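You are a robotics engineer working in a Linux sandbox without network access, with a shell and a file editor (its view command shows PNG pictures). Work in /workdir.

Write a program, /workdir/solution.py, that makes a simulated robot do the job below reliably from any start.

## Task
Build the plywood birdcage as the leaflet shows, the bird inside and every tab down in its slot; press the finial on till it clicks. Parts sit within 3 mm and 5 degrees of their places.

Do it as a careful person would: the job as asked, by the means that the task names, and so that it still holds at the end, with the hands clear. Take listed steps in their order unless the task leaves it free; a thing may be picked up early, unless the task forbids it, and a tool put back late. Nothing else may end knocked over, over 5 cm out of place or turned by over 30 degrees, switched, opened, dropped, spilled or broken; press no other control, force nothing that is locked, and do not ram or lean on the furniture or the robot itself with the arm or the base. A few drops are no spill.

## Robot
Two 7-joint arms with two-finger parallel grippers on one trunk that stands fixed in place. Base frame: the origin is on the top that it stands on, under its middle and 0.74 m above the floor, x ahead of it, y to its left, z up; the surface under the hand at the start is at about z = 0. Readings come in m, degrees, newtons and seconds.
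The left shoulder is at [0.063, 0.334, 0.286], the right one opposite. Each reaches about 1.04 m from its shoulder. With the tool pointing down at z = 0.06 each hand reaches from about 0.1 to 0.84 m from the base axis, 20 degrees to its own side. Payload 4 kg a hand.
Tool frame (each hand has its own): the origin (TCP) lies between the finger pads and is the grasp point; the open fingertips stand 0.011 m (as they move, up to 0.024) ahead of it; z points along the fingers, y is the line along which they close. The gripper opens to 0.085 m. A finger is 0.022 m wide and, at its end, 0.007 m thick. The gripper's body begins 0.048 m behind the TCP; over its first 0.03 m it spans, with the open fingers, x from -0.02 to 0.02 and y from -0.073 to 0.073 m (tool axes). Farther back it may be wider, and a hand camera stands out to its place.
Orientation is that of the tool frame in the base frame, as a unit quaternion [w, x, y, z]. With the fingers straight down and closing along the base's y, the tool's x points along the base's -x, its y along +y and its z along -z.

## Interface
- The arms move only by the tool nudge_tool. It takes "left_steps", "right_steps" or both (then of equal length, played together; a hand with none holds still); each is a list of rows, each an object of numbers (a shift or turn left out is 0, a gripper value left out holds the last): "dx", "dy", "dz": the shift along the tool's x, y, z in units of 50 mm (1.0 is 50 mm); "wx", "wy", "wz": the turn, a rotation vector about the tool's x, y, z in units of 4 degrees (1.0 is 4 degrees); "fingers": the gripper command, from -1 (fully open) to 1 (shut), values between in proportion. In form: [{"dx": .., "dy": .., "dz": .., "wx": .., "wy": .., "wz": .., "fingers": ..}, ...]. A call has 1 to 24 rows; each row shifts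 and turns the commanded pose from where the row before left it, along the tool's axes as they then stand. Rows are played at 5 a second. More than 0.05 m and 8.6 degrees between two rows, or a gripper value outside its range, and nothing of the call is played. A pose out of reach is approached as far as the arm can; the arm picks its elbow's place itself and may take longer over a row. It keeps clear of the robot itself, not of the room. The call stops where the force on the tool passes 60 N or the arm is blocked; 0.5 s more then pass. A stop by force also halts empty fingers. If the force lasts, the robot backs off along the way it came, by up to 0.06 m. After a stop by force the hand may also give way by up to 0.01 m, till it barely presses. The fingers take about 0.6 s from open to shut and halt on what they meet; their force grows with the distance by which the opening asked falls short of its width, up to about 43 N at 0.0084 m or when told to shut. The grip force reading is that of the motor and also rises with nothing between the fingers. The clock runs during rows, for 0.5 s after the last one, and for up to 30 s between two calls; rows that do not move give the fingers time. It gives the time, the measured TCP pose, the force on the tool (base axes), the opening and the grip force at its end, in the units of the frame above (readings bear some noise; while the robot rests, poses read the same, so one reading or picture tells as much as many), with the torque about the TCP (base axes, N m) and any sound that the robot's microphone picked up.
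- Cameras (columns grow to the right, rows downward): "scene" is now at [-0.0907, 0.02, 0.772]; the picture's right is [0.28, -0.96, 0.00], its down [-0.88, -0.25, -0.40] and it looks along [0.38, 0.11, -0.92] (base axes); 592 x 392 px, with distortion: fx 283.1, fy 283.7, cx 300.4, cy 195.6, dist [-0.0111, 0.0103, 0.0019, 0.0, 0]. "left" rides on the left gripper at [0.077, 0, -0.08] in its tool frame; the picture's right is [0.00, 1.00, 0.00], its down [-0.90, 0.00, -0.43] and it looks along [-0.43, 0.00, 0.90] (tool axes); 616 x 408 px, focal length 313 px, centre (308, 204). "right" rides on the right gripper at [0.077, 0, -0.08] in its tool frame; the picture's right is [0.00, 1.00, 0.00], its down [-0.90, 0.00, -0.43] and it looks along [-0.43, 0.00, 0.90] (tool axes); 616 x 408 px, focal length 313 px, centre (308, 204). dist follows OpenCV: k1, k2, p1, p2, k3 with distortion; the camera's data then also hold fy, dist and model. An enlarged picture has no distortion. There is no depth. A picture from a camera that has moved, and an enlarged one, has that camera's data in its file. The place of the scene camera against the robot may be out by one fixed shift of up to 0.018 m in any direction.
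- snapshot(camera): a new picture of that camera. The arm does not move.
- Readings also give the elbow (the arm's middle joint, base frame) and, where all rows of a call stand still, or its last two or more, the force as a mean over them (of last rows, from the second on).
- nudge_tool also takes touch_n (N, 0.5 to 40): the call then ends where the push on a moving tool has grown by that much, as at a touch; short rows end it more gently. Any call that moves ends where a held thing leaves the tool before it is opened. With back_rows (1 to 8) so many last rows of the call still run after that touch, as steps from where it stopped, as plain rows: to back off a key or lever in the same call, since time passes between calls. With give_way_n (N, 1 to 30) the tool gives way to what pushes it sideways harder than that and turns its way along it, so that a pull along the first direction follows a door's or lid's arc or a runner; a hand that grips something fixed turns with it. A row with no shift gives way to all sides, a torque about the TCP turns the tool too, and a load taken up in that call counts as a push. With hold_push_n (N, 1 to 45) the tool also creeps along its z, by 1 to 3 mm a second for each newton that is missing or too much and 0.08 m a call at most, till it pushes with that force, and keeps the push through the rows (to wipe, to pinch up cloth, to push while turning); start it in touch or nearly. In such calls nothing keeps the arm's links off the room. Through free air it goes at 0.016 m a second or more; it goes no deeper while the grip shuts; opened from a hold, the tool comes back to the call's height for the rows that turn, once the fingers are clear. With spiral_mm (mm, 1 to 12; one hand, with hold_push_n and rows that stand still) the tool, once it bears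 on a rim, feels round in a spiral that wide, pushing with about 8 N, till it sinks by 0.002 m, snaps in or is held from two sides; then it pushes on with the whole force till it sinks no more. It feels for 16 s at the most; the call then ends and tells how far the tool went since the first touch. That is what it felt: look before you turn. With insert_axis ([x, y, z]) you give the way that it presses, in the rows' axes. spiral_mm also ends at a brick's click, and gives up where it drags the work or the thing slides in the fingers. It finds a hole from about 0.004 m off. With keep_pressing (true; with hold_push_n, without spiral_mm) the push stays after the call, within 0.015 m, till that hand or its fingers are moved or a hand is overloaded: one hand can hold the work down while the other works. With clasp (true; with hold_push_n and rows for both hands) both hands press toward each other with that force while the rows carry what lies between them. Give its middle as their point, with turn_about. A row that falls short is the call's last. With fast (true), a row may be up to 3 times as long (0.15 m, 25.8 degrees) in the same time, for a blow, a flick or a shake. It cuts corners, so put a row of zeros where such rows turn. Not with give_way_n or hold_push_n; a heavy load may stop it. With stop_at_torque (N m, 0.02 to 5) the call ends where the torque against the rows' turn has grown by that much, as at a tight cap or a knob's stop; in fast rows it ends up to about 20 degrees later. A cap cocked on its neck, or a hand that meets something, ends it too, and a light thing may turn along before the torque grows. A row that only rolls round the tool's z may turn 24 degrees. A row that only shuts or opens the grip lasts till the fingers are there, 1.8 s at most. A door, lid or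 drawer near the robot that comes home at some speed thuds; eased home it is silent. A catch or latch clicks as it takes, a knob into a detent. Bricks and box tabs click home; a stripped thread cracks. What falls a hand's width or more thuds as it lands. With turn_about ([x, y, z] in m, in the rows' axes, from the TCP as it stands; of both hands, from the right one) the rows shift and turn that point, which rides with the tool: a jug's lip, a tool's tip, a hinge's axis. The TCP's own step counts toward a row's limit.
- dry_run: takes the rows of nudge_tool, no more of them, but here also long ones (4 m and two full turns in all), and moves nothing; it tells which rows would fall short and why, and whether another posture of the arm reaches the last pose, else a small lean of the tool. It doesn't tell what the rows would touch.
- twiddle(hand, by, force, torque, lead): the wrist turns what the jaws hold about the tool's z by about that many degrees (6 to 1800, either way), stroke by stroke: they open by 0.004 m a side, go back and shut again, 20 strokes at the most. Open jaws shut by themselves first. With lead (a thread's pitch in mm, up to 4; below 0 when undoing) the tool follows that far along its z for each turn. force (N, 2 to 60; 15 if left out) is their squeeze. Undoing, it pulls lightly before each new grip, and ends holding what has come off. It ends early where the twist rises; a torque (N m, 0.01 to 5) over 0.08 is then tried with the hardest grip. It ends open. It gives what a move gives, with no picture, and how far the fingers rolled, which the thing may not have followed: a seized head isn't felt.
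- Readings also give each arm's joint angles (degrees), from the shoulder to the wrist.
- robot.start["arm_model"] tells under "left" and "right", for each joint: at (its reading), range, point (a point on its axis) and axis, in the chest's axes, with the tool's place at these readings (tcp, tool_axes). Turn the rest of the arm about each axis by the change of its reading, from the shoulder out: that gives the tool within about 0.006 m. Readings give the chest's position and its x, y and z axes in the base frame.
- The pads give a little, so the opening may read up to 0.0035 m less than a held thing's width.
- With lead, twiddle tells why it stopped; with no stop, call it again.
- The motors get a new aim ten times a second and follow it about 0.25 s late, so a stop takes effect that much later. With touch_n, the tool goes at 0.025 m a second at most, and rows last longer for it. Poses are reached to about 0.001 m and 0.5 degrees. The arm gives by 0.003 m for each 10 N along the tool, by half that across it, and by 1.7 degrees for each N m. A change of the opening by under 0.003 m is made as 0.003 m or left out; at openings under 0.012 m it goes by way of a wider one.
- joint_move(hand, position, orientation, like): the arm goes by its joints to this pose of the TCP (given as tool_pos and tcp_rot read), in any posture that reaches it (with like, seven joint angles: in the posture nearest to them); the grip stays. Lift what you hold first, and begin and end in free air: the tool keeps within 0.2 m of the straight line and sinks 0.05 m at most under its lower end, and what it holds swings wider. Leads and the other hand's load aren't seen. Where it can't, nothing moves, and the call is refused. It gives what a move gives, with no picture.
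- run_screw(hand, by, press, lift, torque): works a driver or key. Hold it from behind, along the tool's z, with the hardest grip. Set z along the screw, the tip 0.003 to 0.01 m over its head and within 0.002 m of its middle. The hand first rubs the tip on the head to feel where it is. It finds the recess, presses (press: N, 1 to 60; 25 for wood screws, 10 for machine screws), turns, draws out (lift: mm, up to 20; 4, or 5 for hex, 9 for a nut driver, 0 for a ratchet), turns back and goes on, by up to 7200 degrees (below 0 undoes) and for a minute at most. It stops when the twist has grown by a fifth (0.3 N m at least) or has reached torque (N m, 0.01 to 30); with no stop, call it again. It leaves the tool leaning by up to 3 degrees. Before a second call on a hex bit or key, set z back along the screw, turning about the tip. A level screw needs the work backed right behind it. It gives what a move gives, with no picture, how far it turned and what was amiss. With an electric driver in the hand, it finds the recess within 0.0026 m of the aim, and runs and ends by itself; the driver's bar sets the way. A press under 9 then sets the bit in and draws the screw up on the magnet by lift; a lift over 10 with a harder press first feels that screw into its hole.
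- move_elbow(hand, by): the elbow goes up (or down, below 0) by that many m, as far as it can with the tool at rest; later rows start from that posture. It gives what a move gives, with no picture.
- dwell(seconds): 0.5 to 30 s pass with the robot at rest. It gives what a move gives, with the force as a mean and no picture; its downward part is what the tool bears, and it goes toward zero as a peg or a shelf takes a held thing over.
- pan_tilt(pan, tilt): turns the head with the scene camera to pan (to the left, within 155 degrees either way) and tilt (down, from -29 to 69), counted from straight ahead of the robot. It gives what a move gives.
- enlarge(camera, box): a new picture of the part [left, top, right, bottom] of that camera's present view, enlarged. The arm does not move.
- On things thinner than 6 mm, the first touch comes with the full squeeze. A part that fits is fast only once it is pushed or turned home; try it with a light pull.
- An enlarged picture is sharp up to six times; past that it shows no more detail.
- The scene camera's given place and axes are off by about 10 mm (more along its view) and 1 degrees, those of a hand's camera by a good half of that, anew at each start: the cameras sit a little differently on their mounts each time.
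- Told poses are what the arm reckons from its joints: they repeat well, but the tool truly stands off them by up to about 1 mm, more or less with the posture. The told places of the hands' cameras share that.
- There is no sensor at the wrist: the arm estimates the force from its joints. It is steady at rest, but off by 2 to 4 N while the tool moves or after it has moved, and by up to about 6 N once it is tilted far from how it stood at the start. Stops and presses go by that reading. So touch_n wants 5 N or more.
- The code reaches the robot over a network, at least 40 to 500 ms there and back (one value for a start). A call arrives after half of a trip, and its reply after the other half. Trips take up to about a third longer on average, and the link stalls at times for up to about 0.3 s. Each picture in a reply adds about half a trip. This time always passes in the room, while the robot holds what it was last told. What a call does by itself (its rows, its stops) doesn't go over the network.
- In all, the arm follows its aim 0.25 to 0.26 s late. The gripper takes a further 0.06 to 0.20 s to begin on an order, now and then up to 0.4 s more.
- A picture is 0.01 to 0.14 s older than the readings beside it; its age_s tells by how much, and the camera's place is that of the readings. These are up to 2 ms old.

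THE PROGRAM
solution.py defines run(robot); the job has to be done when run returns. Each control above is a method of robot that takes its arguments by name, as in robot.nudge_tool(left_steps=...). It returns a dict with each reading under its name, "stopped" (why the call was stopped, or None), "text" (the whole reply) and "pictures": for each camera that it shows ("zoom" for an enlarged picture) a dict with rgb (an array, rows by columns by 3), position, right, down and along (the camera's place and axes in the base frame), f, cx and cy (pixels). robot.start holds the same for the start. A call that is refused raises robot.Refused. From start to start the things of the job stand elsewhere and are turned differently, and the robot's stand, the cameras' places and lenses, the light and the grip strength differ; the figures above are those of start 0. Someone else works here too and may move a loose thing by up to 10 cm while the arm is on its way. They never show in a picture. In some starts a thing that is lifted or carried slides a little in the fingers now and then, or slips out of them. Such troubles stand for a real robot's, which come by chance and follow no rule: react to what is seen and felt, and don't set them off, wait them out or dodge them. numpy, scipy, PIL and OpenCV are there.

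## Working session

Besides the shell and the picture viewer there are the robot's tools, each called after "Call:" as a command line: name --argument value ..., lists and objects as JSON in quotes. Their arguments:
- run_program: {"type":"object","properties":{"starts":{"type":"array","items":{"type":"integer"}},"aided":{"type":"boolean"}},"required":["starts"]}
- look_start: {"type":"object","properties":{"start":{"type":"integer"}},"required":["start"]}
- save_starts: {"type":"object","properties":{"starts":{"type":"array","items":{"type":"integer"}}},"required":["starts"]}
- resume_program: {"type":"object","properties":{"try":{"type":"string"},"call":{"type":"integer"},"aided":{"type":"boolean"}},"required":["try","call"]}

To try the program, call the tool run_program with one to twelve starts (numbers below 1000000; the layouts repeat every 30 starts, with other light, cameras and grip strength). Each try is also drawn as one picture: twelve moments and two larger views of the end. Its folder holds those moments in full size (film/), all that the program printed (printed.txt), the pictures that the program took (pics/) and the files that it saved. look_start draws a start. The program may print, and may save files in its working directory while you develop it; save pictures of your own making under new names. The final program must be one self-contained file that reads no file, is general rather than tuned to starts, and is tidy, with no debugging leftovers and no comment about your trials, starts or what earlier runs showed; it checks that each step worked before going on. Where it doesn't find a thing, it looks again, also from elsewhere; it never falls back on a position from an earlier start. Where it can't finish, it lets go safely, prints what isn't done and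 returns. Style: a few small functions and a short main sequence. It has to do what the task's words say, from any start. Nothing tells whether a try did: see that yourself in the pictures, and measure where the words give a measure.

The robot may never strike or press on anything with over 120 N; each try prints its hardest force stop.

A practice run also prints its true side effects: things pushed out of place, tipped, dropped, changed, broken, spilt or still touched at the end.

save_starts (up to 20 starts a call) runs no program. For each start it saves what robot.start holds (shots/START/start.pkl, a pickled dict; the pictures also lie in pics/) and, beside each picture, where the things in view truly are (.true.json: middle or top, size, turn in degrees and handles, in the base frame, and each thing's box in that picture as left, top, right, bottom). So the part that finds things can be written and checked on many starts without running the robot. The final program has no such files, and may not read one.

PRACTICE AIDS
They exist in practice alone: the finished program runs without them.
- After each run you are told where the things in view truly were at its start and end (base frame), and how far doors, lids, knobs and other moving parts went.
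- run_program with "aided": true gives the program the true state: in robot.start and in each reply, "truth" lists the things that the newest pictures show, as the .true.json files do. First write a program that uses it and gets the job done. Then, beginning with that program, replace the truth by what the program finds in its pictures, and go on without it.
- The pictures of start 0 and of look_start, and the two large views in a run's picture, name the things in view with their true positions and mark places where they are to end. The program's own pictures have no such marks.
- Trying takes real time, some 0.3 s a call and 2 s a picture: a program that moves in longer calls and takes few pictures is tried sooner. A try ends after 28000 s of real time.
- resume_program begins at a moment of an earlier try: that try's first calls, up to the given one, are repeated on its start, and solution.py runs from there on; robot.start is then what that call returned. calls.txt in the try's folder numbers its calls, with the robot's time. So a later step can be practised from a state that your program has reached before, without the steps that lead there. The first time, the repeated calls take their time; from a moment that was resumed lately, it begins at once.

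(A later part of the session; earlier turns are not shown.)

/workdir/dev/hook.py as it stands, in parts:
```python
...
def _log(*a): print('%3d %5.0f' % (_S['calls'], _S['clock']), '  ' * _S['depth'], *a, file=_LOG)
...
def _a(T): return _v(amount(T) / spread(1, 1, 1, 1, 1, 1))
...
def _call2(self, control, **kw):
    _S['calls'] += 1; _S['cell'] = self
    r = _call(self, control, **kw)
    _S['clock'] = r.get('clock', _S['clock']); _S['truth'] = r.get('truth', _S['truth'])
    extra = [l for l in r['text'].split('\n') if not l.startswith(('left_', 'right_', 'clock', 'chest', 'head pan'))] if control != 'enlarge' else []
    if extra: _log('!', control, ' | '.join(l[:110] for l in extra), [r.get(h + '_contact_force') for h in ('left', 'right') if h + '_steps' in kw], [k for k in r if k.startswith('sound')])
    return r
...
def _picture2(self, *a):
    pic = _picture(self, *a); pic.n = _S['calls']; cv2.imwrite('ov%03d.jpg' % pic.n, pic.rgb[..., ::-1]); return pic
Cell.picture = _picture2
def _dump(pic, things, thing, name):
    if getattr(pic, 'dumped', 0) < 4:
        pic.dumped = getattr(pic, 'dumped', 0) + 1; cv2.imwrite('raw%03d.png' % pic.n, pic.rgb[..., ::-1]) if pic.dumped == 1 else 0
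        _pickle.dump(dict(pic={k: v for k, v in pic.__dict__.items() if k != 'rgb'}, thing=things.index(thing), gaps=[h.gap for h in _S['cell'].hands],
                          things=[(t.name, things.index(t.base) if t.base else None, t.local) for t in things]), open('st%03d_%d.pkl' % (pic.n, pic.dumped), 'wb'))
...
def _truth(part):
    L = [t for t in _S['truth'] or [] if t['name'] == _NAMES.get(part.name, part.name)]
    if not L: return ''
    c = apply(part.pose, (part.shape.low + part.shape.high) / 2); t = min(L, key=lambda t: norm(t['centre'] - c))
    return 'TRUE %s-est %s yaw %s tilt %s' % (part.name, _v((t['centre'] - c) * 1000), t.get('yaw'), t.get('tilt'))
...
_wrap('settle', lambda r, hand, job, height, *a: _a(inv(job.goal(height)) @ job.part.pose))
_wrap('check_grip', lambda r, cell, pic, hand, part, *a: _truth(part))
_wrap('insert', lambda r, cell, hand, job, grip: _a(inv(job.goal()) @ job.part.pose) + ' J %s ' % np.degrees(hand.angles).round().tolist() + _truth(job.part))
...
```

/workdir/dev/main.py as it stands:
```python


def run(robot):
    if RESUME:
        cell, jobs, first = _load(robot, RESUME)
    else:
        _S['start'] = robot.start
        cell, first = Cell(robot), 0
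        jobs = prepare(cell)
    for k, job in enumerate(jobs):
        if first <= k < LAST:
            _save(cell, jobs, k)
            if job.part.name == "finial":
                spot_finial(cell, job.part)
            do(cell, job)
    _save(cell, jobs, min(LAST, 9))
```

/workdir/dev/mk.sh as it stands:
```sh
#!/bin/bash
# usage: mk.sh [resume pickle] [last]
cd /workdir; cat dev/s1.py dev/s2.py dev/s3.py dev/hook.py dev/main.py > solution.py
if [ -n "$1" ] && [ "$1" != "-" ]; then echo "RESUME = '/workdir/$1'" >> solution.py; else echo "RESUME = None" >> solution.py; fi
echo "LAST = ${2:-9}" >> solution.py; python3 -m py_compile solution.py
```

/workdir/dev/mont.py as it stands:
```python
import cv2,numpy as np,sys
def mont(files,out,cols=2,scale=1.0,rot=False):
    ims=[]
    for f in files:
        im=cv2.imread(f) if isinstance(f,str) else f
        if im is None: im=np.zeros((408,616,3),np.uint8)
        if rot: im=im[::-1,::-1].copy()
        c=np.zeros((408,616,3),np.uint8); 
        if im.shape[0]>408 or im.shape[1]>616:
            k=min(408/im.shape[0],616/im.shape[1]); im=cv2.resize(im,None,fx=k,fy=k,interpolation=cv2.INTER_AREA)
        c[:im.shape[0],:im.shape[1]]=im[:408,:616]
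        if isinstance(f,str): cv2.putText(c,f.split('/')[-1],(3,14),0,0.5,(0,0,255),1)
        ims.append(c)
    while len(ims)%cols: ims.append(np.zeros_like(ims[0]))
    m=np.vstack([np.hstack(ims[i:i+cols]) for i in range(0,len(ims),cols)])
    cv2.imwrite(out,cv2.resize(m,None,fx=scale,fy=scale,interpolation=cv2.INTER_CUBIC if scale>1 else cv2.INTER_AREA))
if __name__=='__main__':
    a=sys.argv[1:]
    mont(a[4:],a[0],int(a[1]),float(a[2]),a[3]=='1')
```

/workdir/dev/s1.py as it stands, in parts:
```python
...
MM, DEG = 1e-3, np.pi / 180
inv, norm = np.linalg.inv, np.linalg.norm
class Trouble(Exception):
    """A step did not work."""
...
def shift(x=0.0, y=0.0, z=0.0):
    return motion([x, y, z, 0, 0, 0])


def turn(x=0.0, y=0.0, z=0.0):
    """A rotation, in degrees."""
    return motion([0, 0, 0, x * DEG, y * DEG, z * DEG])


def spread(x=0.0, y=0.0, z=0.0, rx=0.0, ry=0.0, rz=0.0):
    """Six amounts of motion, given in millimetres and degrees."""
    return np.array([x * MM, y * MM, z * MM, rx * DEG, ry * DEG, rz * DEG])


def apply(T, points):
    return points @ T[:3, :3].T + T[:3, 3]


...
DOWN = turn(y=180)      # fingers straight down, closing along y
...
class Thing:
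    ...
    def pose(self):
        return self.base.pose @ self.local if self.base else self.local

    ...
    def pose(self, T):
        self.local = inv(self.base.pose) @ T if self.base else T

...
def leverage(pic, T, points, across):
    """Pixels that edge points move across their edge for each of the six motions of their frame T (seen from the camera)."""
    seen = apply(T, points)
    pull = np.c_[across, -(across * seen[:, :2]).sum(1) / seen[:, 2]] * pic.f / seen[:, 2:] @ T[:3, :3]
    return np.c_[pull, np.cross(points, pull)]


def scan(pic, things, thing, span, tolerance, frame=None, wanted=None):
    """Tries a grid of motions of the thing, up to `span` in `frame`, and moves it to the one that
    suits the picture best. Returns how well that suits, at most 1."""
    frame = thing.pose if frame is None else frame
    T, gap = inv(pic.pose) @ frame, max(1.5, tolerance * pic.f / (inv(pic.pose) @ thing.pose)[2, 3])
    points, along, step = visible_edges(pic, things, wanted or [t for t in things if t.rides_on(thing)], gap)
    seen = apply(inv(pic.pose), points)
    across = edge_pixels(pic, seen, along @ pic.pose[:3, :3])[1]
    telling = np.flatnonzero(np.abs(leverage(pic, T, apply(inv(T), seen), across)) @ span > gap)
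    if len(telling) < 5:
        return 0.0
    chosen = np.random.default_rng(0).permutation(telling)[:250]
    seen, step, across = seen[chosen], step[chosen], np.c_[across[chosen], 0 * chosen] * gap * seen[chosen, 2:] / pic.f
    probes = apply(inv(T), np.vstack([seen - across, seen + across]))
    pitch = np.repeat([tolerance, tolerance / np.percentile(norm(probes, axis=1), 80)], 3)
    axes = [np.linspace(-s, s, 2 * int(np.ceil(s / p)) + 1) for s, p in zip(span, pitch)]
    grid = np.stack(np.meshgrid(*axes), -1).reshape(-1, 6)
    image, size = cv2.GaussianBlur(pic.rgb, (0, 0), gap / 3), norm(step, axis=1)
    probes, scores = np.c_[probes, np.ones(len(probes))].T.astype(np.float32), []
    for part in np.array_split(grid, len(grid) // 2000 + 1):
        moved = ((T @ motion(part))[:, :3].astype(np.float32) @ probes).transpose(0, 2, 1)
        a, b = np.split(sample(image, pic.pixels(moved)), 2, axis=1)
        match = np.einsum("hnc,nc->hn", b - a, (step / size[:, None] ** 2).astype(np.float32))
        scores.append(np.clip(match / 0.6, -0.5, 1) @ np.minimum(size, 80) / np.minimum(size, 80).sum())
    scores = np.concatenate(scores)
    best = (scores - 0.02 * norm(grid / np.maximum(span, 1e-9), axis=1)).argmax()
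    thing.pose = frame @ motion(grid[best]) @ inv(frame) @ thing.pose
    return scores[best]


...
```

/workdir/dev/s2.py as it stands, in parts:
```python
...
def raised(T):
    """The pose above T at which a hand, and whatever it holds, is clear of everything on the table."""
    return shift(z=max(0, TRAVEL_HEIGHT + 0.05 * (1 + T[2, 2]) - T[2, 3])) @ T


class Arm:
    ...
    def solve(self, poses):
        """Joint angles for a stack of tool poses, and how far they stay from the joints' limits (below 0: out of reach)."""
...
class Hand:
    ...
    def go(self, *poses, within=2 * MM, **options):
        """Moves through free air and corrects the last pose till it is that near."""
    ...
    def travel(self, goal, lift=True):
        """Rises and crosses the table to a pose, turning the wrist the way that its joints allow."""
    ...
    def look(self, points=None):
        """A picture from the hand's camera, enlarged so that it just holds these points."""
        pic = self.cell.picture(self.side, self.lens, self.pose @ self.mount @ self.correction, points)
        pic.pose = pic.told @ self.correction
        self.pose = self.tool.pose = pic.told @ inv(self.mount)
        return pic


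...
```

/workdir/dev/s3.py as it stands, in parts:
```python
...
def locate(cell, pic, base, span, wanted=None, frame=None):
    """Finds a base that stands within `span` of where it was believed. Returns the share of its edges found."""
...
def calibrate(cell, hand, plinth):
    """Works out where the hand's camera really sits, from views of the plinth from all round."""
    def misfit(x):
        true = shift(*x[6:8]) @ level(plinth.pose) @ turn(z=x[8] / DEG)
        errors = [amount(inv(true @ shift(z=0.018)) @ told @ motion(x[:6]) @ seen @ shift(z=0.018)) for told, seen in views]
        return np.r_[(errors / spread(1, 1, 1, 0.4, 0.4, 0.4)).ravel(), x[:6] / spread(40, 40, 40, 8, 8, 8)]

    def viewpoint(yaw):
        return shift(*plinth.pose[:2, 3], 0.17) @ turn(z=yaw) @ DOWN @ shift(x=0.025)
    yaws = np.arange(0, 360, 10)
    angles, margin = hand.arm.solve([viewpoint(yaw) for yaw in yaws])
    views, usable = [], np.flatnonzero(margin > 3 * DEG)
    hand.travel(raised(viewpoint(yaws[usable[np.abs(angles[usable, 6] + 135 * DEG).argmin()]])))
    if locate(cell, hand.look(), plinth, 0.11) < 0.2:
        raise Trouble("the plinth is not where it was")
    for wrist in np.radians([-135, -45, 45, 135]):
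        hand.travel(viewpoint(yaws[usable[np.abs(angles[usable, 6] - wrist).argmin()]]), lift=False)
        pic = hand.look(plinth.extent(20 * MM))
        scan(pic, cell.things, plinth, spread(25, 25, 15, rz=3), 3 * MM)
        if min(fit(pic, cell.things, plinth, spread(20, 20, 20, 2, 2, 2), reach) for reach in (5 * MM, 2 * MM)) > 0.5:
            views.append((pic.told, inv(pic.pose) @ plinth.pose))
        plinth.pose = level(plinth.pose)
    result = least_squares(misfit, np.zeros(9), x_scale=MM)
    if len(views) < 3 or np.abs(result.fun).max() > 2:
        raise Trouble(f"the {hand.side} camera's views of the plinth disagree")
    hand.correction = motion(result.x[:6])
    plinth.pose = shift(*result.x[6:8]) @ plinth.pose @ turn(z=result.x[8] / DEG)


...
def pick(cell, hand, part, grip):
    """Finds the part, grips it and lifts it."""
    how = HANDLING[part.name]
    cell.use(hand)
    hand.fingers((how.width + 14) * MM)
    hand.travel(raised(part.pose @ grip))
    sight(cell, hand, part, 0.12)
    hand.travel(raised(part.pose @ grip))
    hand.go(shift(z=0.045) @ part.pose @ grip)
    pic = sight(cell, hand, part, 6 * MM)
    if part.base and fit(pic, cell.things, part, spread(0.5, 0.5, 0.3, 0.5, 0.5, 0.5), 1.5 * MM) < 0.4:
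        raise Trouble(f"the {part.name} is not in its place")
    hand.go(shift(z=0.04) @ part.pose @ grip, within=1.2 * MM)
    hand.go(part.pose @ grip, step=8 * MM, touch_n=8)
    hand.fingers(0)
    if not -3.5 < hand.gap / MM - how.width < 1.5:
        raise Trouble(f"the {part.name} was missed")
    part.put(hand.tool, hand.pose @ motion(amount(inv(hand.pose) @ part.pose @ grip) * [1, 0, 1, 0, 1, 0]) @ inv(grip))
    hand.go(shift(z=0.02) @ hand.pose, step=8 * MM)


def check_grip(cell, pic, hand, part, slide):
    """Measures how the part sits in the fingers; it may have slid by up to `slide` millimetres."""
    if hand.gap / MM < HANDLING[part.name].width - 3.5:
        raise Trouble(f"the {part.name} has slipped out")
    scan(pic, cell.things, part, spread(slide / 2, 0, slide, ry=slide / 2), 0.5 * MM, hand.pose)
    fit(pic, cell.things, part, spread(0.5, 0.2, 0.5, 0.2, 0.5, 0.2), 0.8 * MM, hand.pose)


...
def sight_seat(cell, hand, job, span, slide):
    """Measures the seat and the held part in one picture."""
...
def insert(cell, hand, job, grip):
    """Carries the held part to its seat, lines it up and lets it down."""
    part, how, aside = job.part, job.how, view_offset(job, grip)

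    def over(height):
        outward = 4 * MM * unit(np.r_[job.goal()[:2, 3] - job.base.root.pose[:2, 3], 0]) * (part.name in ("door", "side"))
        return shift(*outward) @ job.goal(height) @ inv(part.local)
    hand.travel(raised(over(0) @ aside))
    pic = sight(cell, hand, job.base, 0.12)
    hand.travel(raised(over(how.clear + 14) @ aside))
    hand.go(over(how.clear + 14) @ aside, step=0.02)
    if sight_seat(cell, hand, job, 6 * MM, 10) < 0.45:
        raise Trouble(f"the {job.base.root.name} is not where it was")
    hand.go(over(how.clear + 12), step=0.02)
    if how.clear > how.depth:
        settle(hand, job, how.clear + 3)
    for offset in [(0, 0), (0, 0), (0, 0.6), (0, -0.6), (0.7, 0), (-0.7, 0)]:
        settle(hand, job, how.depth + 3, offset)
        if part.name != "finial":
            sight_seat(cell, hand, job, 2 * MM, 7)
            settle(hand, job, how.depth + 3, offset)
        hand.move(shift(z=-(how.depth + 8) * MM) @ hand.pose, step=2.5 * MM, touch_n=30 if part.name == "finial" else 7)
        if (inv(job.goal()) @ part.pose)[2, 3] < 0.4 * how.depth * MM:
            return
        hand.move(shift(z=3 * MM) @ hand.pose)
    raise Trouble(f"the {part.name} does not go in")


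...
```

```bash
cd /workdir && grep -n '!' runs/015_start2/log.txt | sed -e 's/left joints allow[^|]*|//; s/right joints allow[^|]*|//' | tail -n 62 | cut -c1-260; ls runs/015_start2 | head -100; python3 dev/mont.py /tmp/m.png 2 1.4 0 runs/015_start2/ov070.jpg runs/015_start2/ov074.jpg runs/015_start2/ov093.jpg runs/015_start2/ov117.jpg
```

```text
91: 49    95      ! nudge_tool right joints allow a turn about the tool's z of: [250.0, -200.0] [[-1.2, 1.2, 1.0]] []
92: 50    95      ! nudge_tool right joints allow a turn about the tool's z of: [250.0, -200.0] [[-1.6, 0.7, -0.7]] []
94: 51    97    ! nudge_tool  stopped in row 7 (right hand): the force on the tool changed by as much as was asked; the commanded pose now l [[-0.4, 0.3, 1.0]] []
97: 52    98    ! nudge_tool right joints allow a turn about the tool's z of: [260.0, -200.0] [[-0.8, 0.6, 0.5]] []
98: 53   100    ! nudge_tool right joints allow a turn about the tool's z of: [250.0, -200.0] [[-1.7, 1.1, 0.4]] []
99: 54   101    ! nudge_tool right joints allow a turn about the tool's z of: [240.0, -210.0] [[-0.9, -1.0, 0.6]] []
109: 56   103    ! nudge_tool right joints allow a turn about the tool's z of: [240.0, -210.0] [[-1.0, -1.0, 0.3]] []
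110: 57   106    ! nudge_tool right joints allow a turn about the tool's z of: [190.0, -200.0] [[-2.5, 1.2, 0.2]] []
113: 59   108    ! nudge_tool right joints allow a turn about the tool's z of: [190.0, -190.0] [[-0.5, 0.9, 1.9]] []
114: 60   109    ! nudge_tool right joints allow a turn about the tool's z of: [210.0, -200.0] [[-3.0, 1.0, 1.0]] []
118: 62   110    ! nudge_tool right joints allow a turn about the tool's z of: [210.0, -200.0] [[0.5, 2.1, 1.2]] []
119: 63   111    ! nudge_tool right joints allow a turn about the tool's z of: [210.0, -200.0] [[-0.4, 1.6, 0.3]] []
120: 64   113    ! nudge_tool right joints allow a turn about the tool's z of: [220.0, -200.0] [[-0.6, 0.3, 1.2]] []
121: 65   114    ! nudge_tool right joints allow a turn about the tool's z of: [220.0, -200.0] [[0.0, 0.2, 1.0]] []
122: 66   115    ! nudge_tool right joints allow a turn about the tool's z of: [210.0, -200.0] [[-0.7, 0.9, 0.6]] []
125: 67   118    ! nudge_tool right joints allow a turn about the tool's z of: [210.0, -210.0] [[-0.2, 3.0, -0.6]] []
128: 69   121    ! nudge_tool right joints allow a turn about the tool's z of: [260.0, -210.0] [[-1.2, 0.3, 0.6]] []
135: 71   122    ! nudge_tool right joints allow a turn about the tool's z of: [270.0, -210.0] [[-1.5, 1.8, -0.8]] []
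136: 72   123    ! nudge_tool right joints allow a turn about the tool's z of: [270.0, -210.0] [[-1.0, 0.5, -0.8]] []
138: 73   124      ! nudge_tool  stopped in row 3 (right hand): the force on the tool changed by as much as was asked; the commanded pose now l [[-1.0, 0.3, -0.4]] []
146: 75   125      ! nudge_tool right joints allow a turn about the tool's z of: [270.0, -210.0] [[-2.0, 0.9, -1.2]] []
147: 76   126      ! nudge_tool right joints allow a turn about the tool's z of: [270.0, -210.0] [[-2.1, 0.8, -1.2]] []
148: 77   126      ! nudge_tool right joints allow a turn about the tool's z of: [270.0, -210.0] [[-1.0, 0.6, -0.8]] []
150: 78   128    ! nudge_tool  stopped in row 3 (right hand): the force on the tool changed by as much as was asked; the commanded pose now l [[-1.4, 1.5, 1.7]] []
151: 79   128    ! nudge_tool right joints allow a turn about the tool's z of: [270.0, -210.0] [[-0.6, 0.5, -0.3]] []
153: 80   129      ! nudge_tool right joints allow a turn about the tool's z of: [270.0, -210.0] [[-0.3, 1.1, -0.2]] []
161: 82   130      ! nudge_tool right joints allow a turn about the tool's z of: [270.0, -210.0] [[-2.1, 0.4, -0.9]] []
163: 83   132    ! nudge_tool  stopped in row 4 (right hand): the force on the tool changed by as much as was asked; the commanded pose now l [[-1.5, 0.0, 0.6]] []
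164: 84   132    ! nudge_tool right joints allow a turn about the tool's z of: [270.0, -210.0] [[-1.5, 0.8, 0.5]] []
166: 85   133      ! nudge_tool right joints allow a turn about the tool's z of: [270.0, -210.0] [[-1.7, 1.0, 1.0]] []
167: 86   134      ! nudge_tool right joints allow a turn about the tool's z of: [270.0, -210.0] [[-1.8, 2.2, -1.0]] []
168: 87   135      ! nudge_tool right joints allow a turn about the tool's z of: [270.0, -210.0] [[-0.9, 1.5, -1.1]] []
169: 88   136      ! nudge_tool right joints allow a turn about the tool's z of: [270.0, -210.0] [[-2.5, 1.0, -1.0]] []
170: 89   136      ! nudge_tool right joints allow a turn about the tool's z of: [270.0, -210.0] [[-2.5, 0.9, -1.0]] []
171: 90   137      ! nudge_tool right joints allow a turn about the tool's z of: [270.0, -210.0] [[-1.3, 1.0, -1.2]] []
172: 91   138      ! nudge_tool right joints allow a turn about the tool's z of: [270.0, -210.0] [[-0.2, 1.0, -1.2]] []
173: 92   138      ! nudge_tool right joints allow a turn about the tool's z of: [270.0, -210.0] [[-0.8, 0.3, 0.1]] []
181: 94   140      ! nudge_tool right joints allow a turn about the tool's z of: [270.0, -210.0] [[-1.1, 0.0, 0.4]] []
182: 95   140      ! nudge_tool right joints allow a turn about the tool's z of: [270.0, -210.0] [[-0.9, 0.2, -0.1]] []
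183: 96   141      ! nudge_tool right joints allow a turn about the tool's z of: [260.0, -210.0] [[-0.9, 0.1, -0.1]] []
184: 97   142      ! nudge_tool right joints allow a turn about the tool's z of: [260.0, -210.0] [[-1.2, -0.3, 0.1]] []
186: 98   143    ! nudge_tool  stopped in row 4 (right hand): the force on the tool changed by as much as was asked; the commanded pose now l [[-1.0, 1.1, -0.2]] []
187: 99   144    ! nudge_tool right joints allow a turn about the tool's z of: [270.0, -210.0] [[-2.1, 1.0, 0.4]] []
189:100   145      ! nudge_tool right joints allow a turn about the tool's z of: [270.0, -210.0] [[-1.9, 0.8, -1.4]] []
197:102   146      ! nudge_tool right joints allow a turn about the tool's z of: [270.0, -210.0] [[-1.6, 0.9, 0.1]] []
198:103   147      ! nudge_tool right joints allow a turn about the tool's z of: [270.0, -210.0] [[0.3, 0.7, 0.2]] []
200:104   148    ! nudge_tool  stopped in row 5 (right hand): the force on the tool changed by as much as was asked; the commanded pose now l [[-0.2, 1.0, 2.0]] []
201:105   149    ! nudge_tool right joints allow a turn about the tool's z of: [270.0, -210.0] [[-0.6, 1.3, -0.2]] []
203:106   150      ! nudge_tool right joints allow a turn about the tool's z of: [270.0, -210.0] [[-2.2, 0.5, -1.2]] []
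211:108   151      ! nudge_tool right joints allow a turn about the tool's z of: [270.0, -210.0] [[-2.3, 1.0, 0.0]] []
212:109   152      ! nudge_tool right joints allow a turn about the tool's z of: [270.0, -210.0] [[-1.2, 1.8, 0.0]] []
214:110   153    ! nudge_tool  stopped in row 4 (right hand): the force on the tool changed by as much as was asked; the commanded pose now l [[0.1, 2.0, 1.3]] []
215:111   154    ! nudge_tool right joints allow a turn about the tool's z of: [270.0, -210.0] [[0.6, 0.3, -1.0]] []
217:112   155      ! nudge_tool right joints allow a turn about the tool's z of: [270.0, -210.0] [[0.2, -0.8, 0.1]] []
218:113   155      ! nudge_tool right joints allow a turn about the tool's z of: [270.0, -210.0] [[0.2, -0.8, 0.0]] []
219:114   156      ! nudge_tool right joints allow a turn about the tool's z of: [270.0, -210.0] [[0.2, -0.8, 0.1]] []
220:115   157      ! nudge_tool right joints allow a turn about the tool's z of: [270.0, -210.0] [[-0.1, -0.3, 0.2]] []
221:116   158      ! nudge_tool right joints allow a turn about the tool's z of: [270.0, -210.0] [[-0.5, 0.8, 1.1]] []
229:118   159      ! nudge_tool right joints allow a turn about the tool's z of: [270.0, -210.0] [[-1.7, 1.6, -0.3]] []
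230:119   160      ! nudge_tool right joints allow a turn about the tool's z of: [270.0, -210.0] [[-0.1, 1.3, 0.0]] []
232:120   161    ! nudge_tool  stopped in row 4 (right hand): the force on the tool changed by as much as was asked; the commanded pose now l [[-2.2, 1.1, 2.2]] []
233:121   162    ! nudge_tool right joints allow a turn about the tool's z of: [270.0, -210.0] [[-3.6, 0.7, -0.9]] []
calls.txt
film
film.png
job0.pkl
job1.pkl
log.txt
ov005.jpg
ov008.jpg
ov010.jpg
ov012.jpg
ov014.jpg
ov016.jpg
ov019.jpg
ov021.jpg
ov023.jpg
ov025.jpg
ov027.jpg
ov030.jpg
ov033.jpg
ov040.jpg
ov042.jpg
ov046.jpg
ov055.jpg
ov058.jpg
ov061.jpg
ov068.jpg
ov070.jpg
ov074.jpg
ov081.jpg
ov093.jpg
ov101.jpg
ov107.jpg
ov117.jpg
pics
printed.txt
raw005.png
raw008.png
raw010.png
raw012.png
raw014.png
raw016.png
raw019.png
raw021.png
raw023.png
raw025.png
raw027.png
raw030.png
raw033.png
raw040.png
raw042.png
raw046.png
raw055.png
raw058.png
raw061.png
raw068.png
raw070.png
raw074.png
raw081.png
raw093.png
raw101.png
raw107.png
raw117.png
solution.py
st005_1.pkl
st005_2.pkl
st005_3.pkl
st005_4.pkl
st008_1.pkl
st008_2.pkl
st010_1.pkl
st010_2.pkl
st010_3.pkl
st012_1.pkl
st012_2.pkl
st012_3.pkl
st014_1.pkl
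st014_2.pkl
st014_3.pkl
st016_1.pkl
st016_2.pkl
st016_3.pkl
st019_1.pkl
st019_2.pkl
st021_1.pkl
st021_2.pkl
st021_3.pkl
st023_1.pkl
st023_2.pkl
st023_3.pkl
st025_1.pkl
st025_2.pkl
st025_3.pkl
st027_1.pkl
st027_2.pkl
st027_3.pkl
st030_1.pkl
st030_2.pkl
st033_1.pkl
st033_2.pkl
st033_3.pkl
```

View /tmp/m.png

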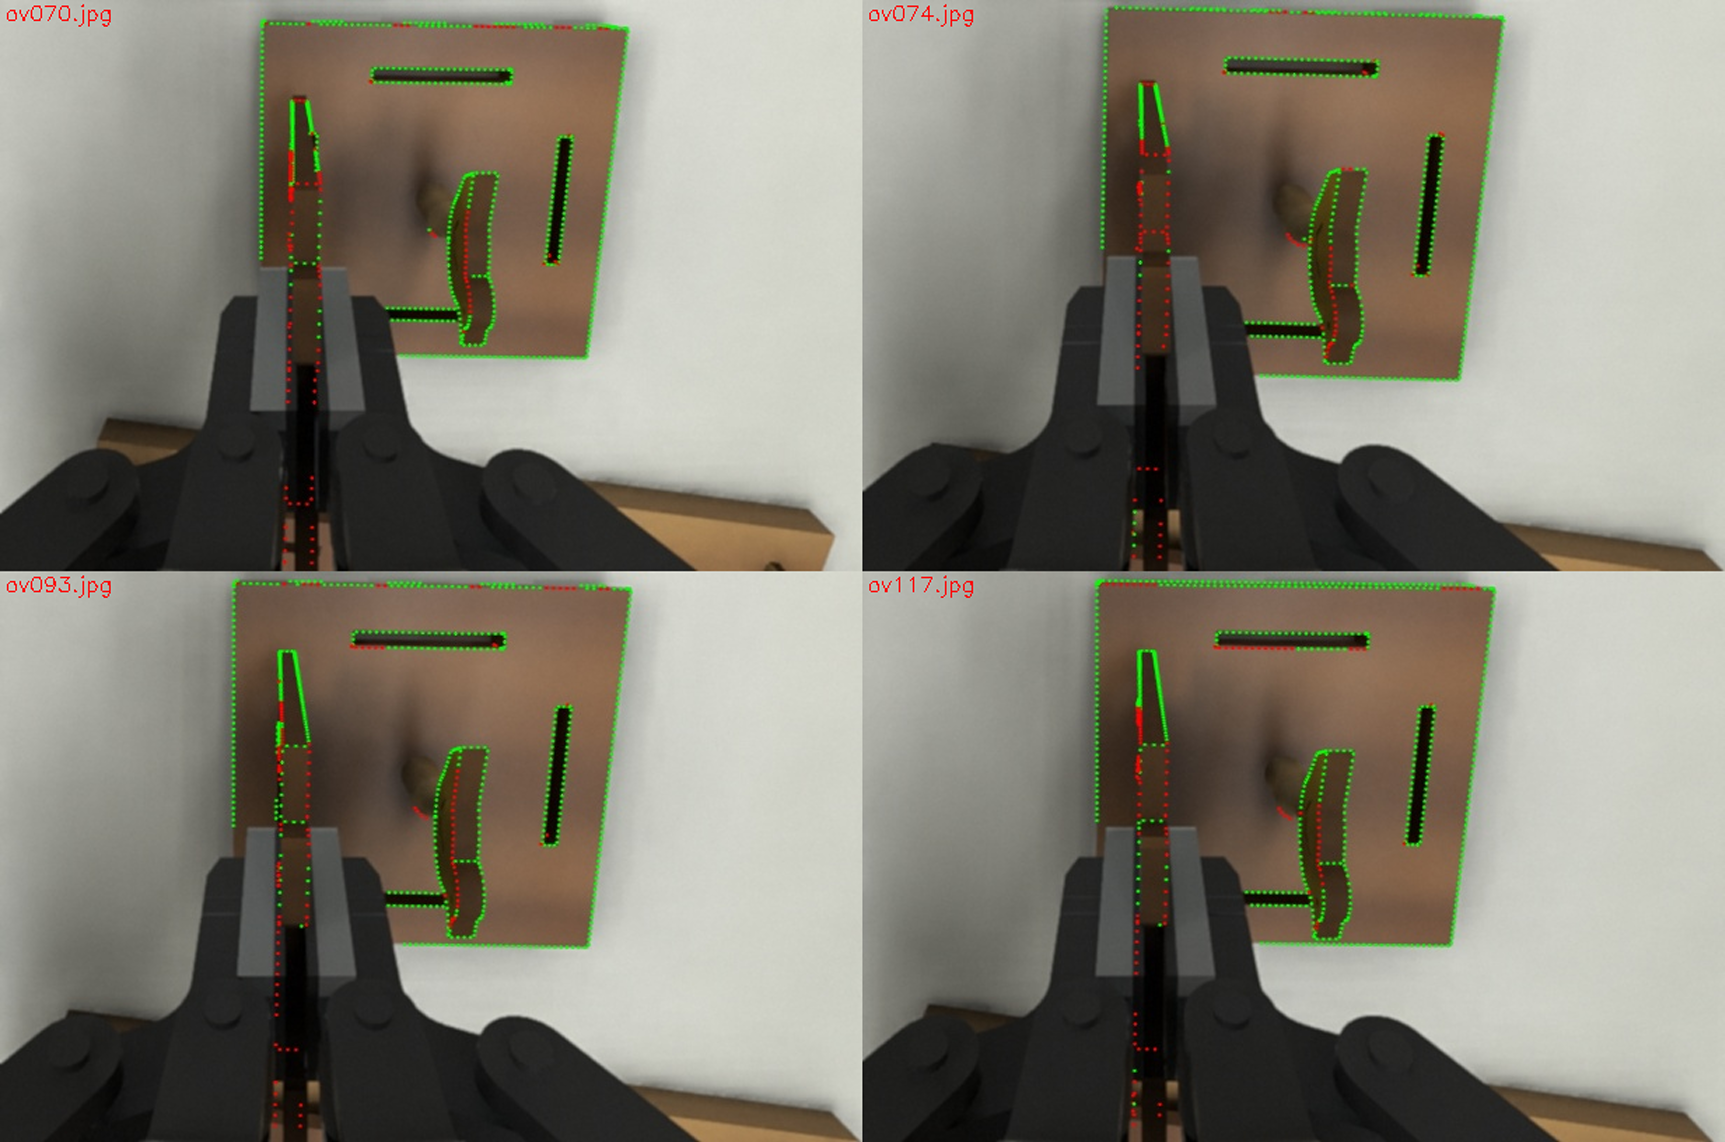

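```bash
cd /workdir && cat > /tmp/s.py <<'E'
import cv2, numpy as np
ims=[]
for n,(a,b) in (('070',(185,255)),('093',(180,250)),('117',(180,250)),('042',(240,340)),('046',(240,340))):
    im=cv2.imread(f'runs/015_start2/raw{n}.png'); print(im.shape)
    ims.append(cv2.resize(im[:,a:b],None,fx=2.6,fy=2.6,interpolation=cv2.INTER_CUBIC))
h=min(i.shape[0] for i in ims)
o=np.hstack([i[:h] for i in ims]); o=(255*(o/255.)**0.6).astype(np.uint8)
cv2.imwrite('/tmp/m.png',o)
E
python3 /tmp/s.py; cat dev/t5.py; cat dev/ov.py
```

```text
(408, 616, 3)
(408, 616, 3)
(408, 616, 3)
(408, 616, 3)
(408, 616, 3)
# planner on the true layouts
import sys,pickle,time,json,glob; sys.path.insert(0,'dev')
for f in('s1','s2','s3','ov'): exec(open(f'dev/{f}.py').read())
class R: pass
for s in range(int(sys.argv[1]),int(sys.argv[2])):
    r=R(); r.start=pickle.load(open(f'shots/{s}/start.pkl','rb')); cell=Cell(r)
    T={t['name'].split()[-1]:t for t in json.load(open(f'shots/{s}/pics/000_scene.true.json'))['things']}
    cell.overview=lambda p:None
    def spot_base(cell,pic,b): t=T[b.name]; y=t['yaw']; b.pose=shift(*t['centre'][:2])@turn(z=(y+45)%90-135 if b.name=='plinth' else y)
    def calibrate(*a): pass
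    cell.use=lambda h:None
    jobs=prepare(cell); o=[]; t0=time.time()
    for job in jobs[:8]:
        try:
            av=[]; h,g=plan(cell,job,av); cell.working=h
            o.append('%s%d(%.1f,%.1f)'%(h.side[0],av[0][1],merit(cell,h,[job.part.pose@g],(job.how.width+14)*MM,job.part)[0],merit(cell,h,[job.goal()@g],(job.how.width+14)*MM,job.part,view_offset(job,g))[0]))
        except Trouble as e: o.append('NONE')
        job.part.put(job.base,job.goal())
    fin=jobs[8]; ok=[]
    for h in cell.hands:
        ok.append([round(merit(cell,h,[fin.goal()@turn(z=a)@g for a in fin.how.turns],.032,jobs[7].part,view_offset(fin,g)).max(),1) for g in fin.how.grips])
    print(s,*o,np.array(ok).tolist(),round(time.time()-t0,1))
def overlay(pic, things, wanted):
    im = np.clip(pic.rgb[..., ::-1], 0, 255).astype(np.uint8).copy()
    pts, along, step = visible_edges(pic, things, wanted)
    if len(pts):
        at, across = edge_pixels(pic, apply(inv(pic.pose), pts), along @ pic.pose[:3, :3])
        off = find_edges(pic, at, across, step, 2.5)
        for u, o in zip(at, off):
            cv2.circle(im, (int(u[0]*16), int(u[1]*16)), 10, (0,255,0) if abs(o) < 1.2 else (0,0,255), -1, cv2.LINE_AA, 4)
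    return im
def show(T):
    return np.r_[T[:3,3]*1000, Rotation.from_matrix(T[:3,:3]).as_euler('xyz', degrees=True)].round(2).tolist()
```

View /tmp/m.png

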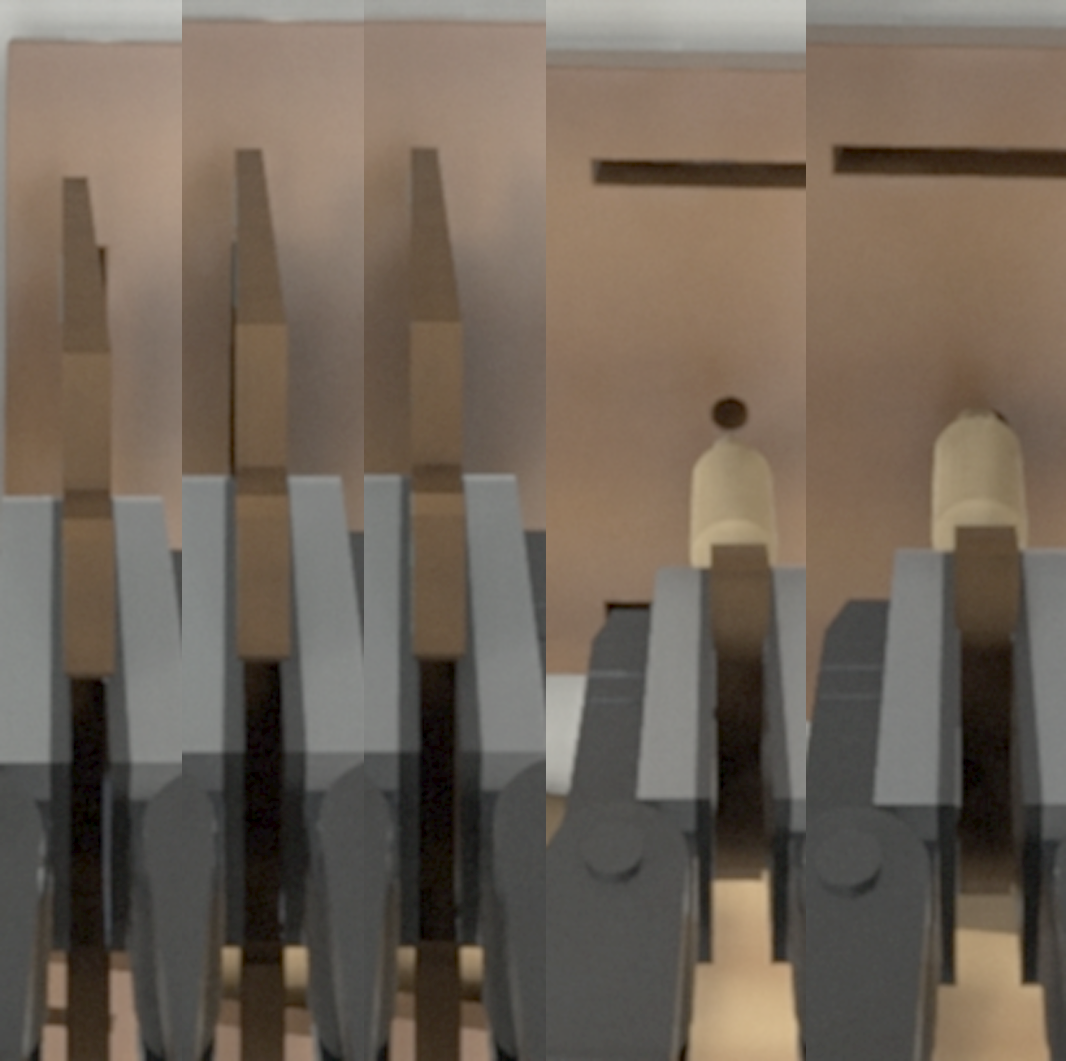

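```bash
cd /workdir && python3 - <<'E'
import re
def sub(f,a,b):
    s=open(f).read(); assert s.count(a)==1,(f,a,s.count(a)); open(f,'w').write(s.replace(a,b))
sub('dev/s1.py','''    telling = np.flatnonzero(np.abs(leverage(pic, T, apply(inv(T), seen), across)) @ span > gap)
''','''    sweep = np.abs(leverage(pic, T, apply(inv(T), seen), across)) @ span
    telling = np.flatnonzero(sweep > 0.25 * sweep.max(initial=4 * gap))
''')
sub('dev/s1.py','scores - 0.02 * norm','scores - 0.08 * norm')
sub('dev/s3.py','''    def viewpoint(yaw):
        return shift(*plinth.pose[:2, 3], 0.17) @ turn(z=yaw) @ DOWN @ shift(x=0.025)
    yaws = np.arange(0, 360, 10)
    angles, margin = hand.arm.solve([viewpoint(yaw) for yaw in yaws])
    views, usable = [], np.flatnonzero(margin > 3 * DEG)
    hand.travel(raised(viewpoint(yaws[usable[np.abs(angles[usable, 6] + 135 * DEG).argmin()]])))
    if locate(cell, hand.look(), plinth, 0.11) < 0.2:
        raise Trouble("the plinth is not where it was")
    for wrist in np.radians([-135, -45, 45, 135]):
        hand.travel(viewpoint(yaws[usable[np.abs(angles[usable, 6] - wrist).argmin()]]), lift=False)
        pic''','''    def viewpoint(wrist, aside=0.0):
        poses = [shift(*plinth.pose[:2, 3], 0.17) @ turn(z=yaw) @ DOWN @ shift(0.025, aside) for yaw in range(0, 360, 10)]
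        angles, margin = hand.arm.solve(poses)
        return poses[(np.abs(angles[:, 6] - wrist * DEG) + 10 * (margin < 3 * DEG)).argmin()]
    views = []
    hand.travel(raised(viewpoint(-135)))
    if locate(cell, hand.look(), plinth, 0.11) < 0.2:
        raise Trouble("the plinth is not where it was")
    for wrist, aside in product((-135, -45, 45, 135), (-0.06, 0.06)):
        hand.travel(viewpoint(wrist, aside), lift=False)
        pic''')
sub('dev/s3.py','if len(views) < 3 or','if len(views) < 6 or')
sub('dev/s3.py','''    if len(views) < 6 or''','''    _log('resid', np.round(result.fun[:-6].reshape(-1, 6), 2).tolist())
    if len(views) < 6 or''')
sub('dev/s3.py','''def check_grip(cell, pic, hand, part, slide):
    """Measures how the part sits in the fingers; it may have slid by up to `slide` millimetres."""''','''def check_grip(cell, pic, hand, part, slide):
    """Measures how the part sits in the fingers; it may have slid by up to `slide` millimetres."""
    part.local = part.gripped''')
sub('dev/s3.py','spread(slide / 2, 0, slide, ry=slide / 2)','spread(2, 0, slide, ry=2)')
sub('dev/s3.py','''    hand.go(shift(z=0.02) @ hand.pose, step=8 * MM)

''','''    part.gripped = part.local
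    hand.go(shift(z=0.02) @ hand.pose, step=8 * MM)

''')
sub('dev/s3.py','sight_seat(cell, hand, job, 2 * MM, 7)','sight_seat(cell, hand, job, 2 * MM, 10)')
sub('dev/hook.py',"('left_', 'right_', 'clock'","('left', 'right', 'clock'")
sub('dev/hook.py',"pic.rgb[..., ::-1]); return pic","pic.rgb[..., ::-1].astype(np.uint8)); return pic")
sub('dev/hook.py',"pic.rgb[..., ::-1]) if pic.dumped","pic.rgb[..., ::-1].astype(np.uint8)) if pic.dumped")
sub('dev/hook.py',"lambda r, cell, pic, hand, part, *a: _truth(part))","lambda r, cell, pic, hand, part, *a: 'slid ' + _a(part.local @ inv(part.gripped)) + _truth(part))")
sub('dev/hook.py',"' | '.join(l[:110] for l in extra)","' | '.join(l[:60] for l in extra)")
E
dev/mk.sh - 8
```

```text
(no output)
```

Call:
run_program --starts '[2]' --aided true

```text
start 2: the program crashed; ended at 266 s after 210 calls; force stops 0; side effects: cage side is still touched; picture: runs/016_start2/film.png
truly, at the start (base frame, m): cage plinth middle [0.249, 0.085, 0.009], turned -171.0 degrees; cage door middle [0.248, 0.294, 0.06], turned -98.0 degrees; cage side middle [0.308, 0.285, 0.06], turned -98.0 degrees; cage side middle [0.367, 0.276, 0.06], turned -98.0 degrees; cage side middle [0.426, 0.268, 0.06], turned -98.0 degrees; yellow bird middle [0.298, -0.064, 0.04], turned -88.0 degrees; roof frame middle [0.209, -0.093, 0.025], turned -88.0 degrees; slotted arch middle [0.354, -0.088, 0.035], turned -88.0 degrees; spiked arch middle [0.414, -0.086, 0.04], turned -88.0 degrees; yellow finial middle [0.496, -0.203, 0.008], turned 108.0 degrees; slotted stand middle [0.337, 0.281, 0.009], turned -98.0 degrees; birdcage leaflet middle [0.621, 0.073, 0.133], turned -84.0 degrees; parts board middle [0.291, -0.09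, 0.011], turned -88.0 degrees; button tin middle [0.383, 0.65, 0.008], turned -110.0 degrees; dark arm middle [0.388, -0.318, 0.008], turned 0.0 degrees; tape dispenser middle [0.678, 0.58, 0.036], turned -76.0 degrees
truly, at the end (base frame, m): cage plinth middle [0.246, 0.083, 0.009], turned -170.0 degrees; cage door middle [0.205, 0.076, 0.06], turned -80.0 degrees; cage side middle [0.254, 0.042, 0.06], turned 10.0 degrees; cage side middle [0.238, 0.127, 0.076], turned -170.0 degrees; cage side middle [0.424, 0.268, 0.06], turned -98.0 degrees; yellow bird middle [0.246, 0.084, 0.044], turned -80.0 degrees; roof frame middle [0.208, -0.093, 0.025], turned -88.0 degrees; slotted arch middle [0.353, -0.088, 0.035], turned -88.0 degrees; spiked arch middle [0.413, -0.086, 0.04], turned -88.0 degrees; yellow finial middle [0.496, -0.203, 0.008], turned 108.0 degrees; slotted stand middle [0.335, 0.281, 0.009], turned -98.0 degrees; parts board middle [0.291, -0.09, 0.011], turned -88.0 degrees; ribbon reel middle [0.268, 0.65, 0.008], turned -75.0 degrees; button tin middle [0.383, 0.65, 0.008], turned -110.0 degrees; birdcage leaflet middle [0.621, 0.073, 0.133], turned -84.0 degrees
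truly, parts that move: pink mailer right front ear turns from 90 (shut) to 0 (open) degrees: -0 at the start, -0 to -0 on the way, -0 at the end
Traceback (most recent call last):
  File "solution.py", line 1109, in run
    do(cell, job)
    ~~^^^^^^^^^^^
  File "solution.py", line 985, in do
    insert(cell, hand, job, grip)
    ~~~~~~^^^^^^^^^^^^^^^^^^^^^^^
  File "solution.py", line 1064, in g
    try: r = f(*a, **k)
             ~^^^^^^^^^
  File "solution.py", line 960, in insert
    raise Trouble(f"the {part.name} does not go in")
<run_path>.Trouble: the side does not go in
```

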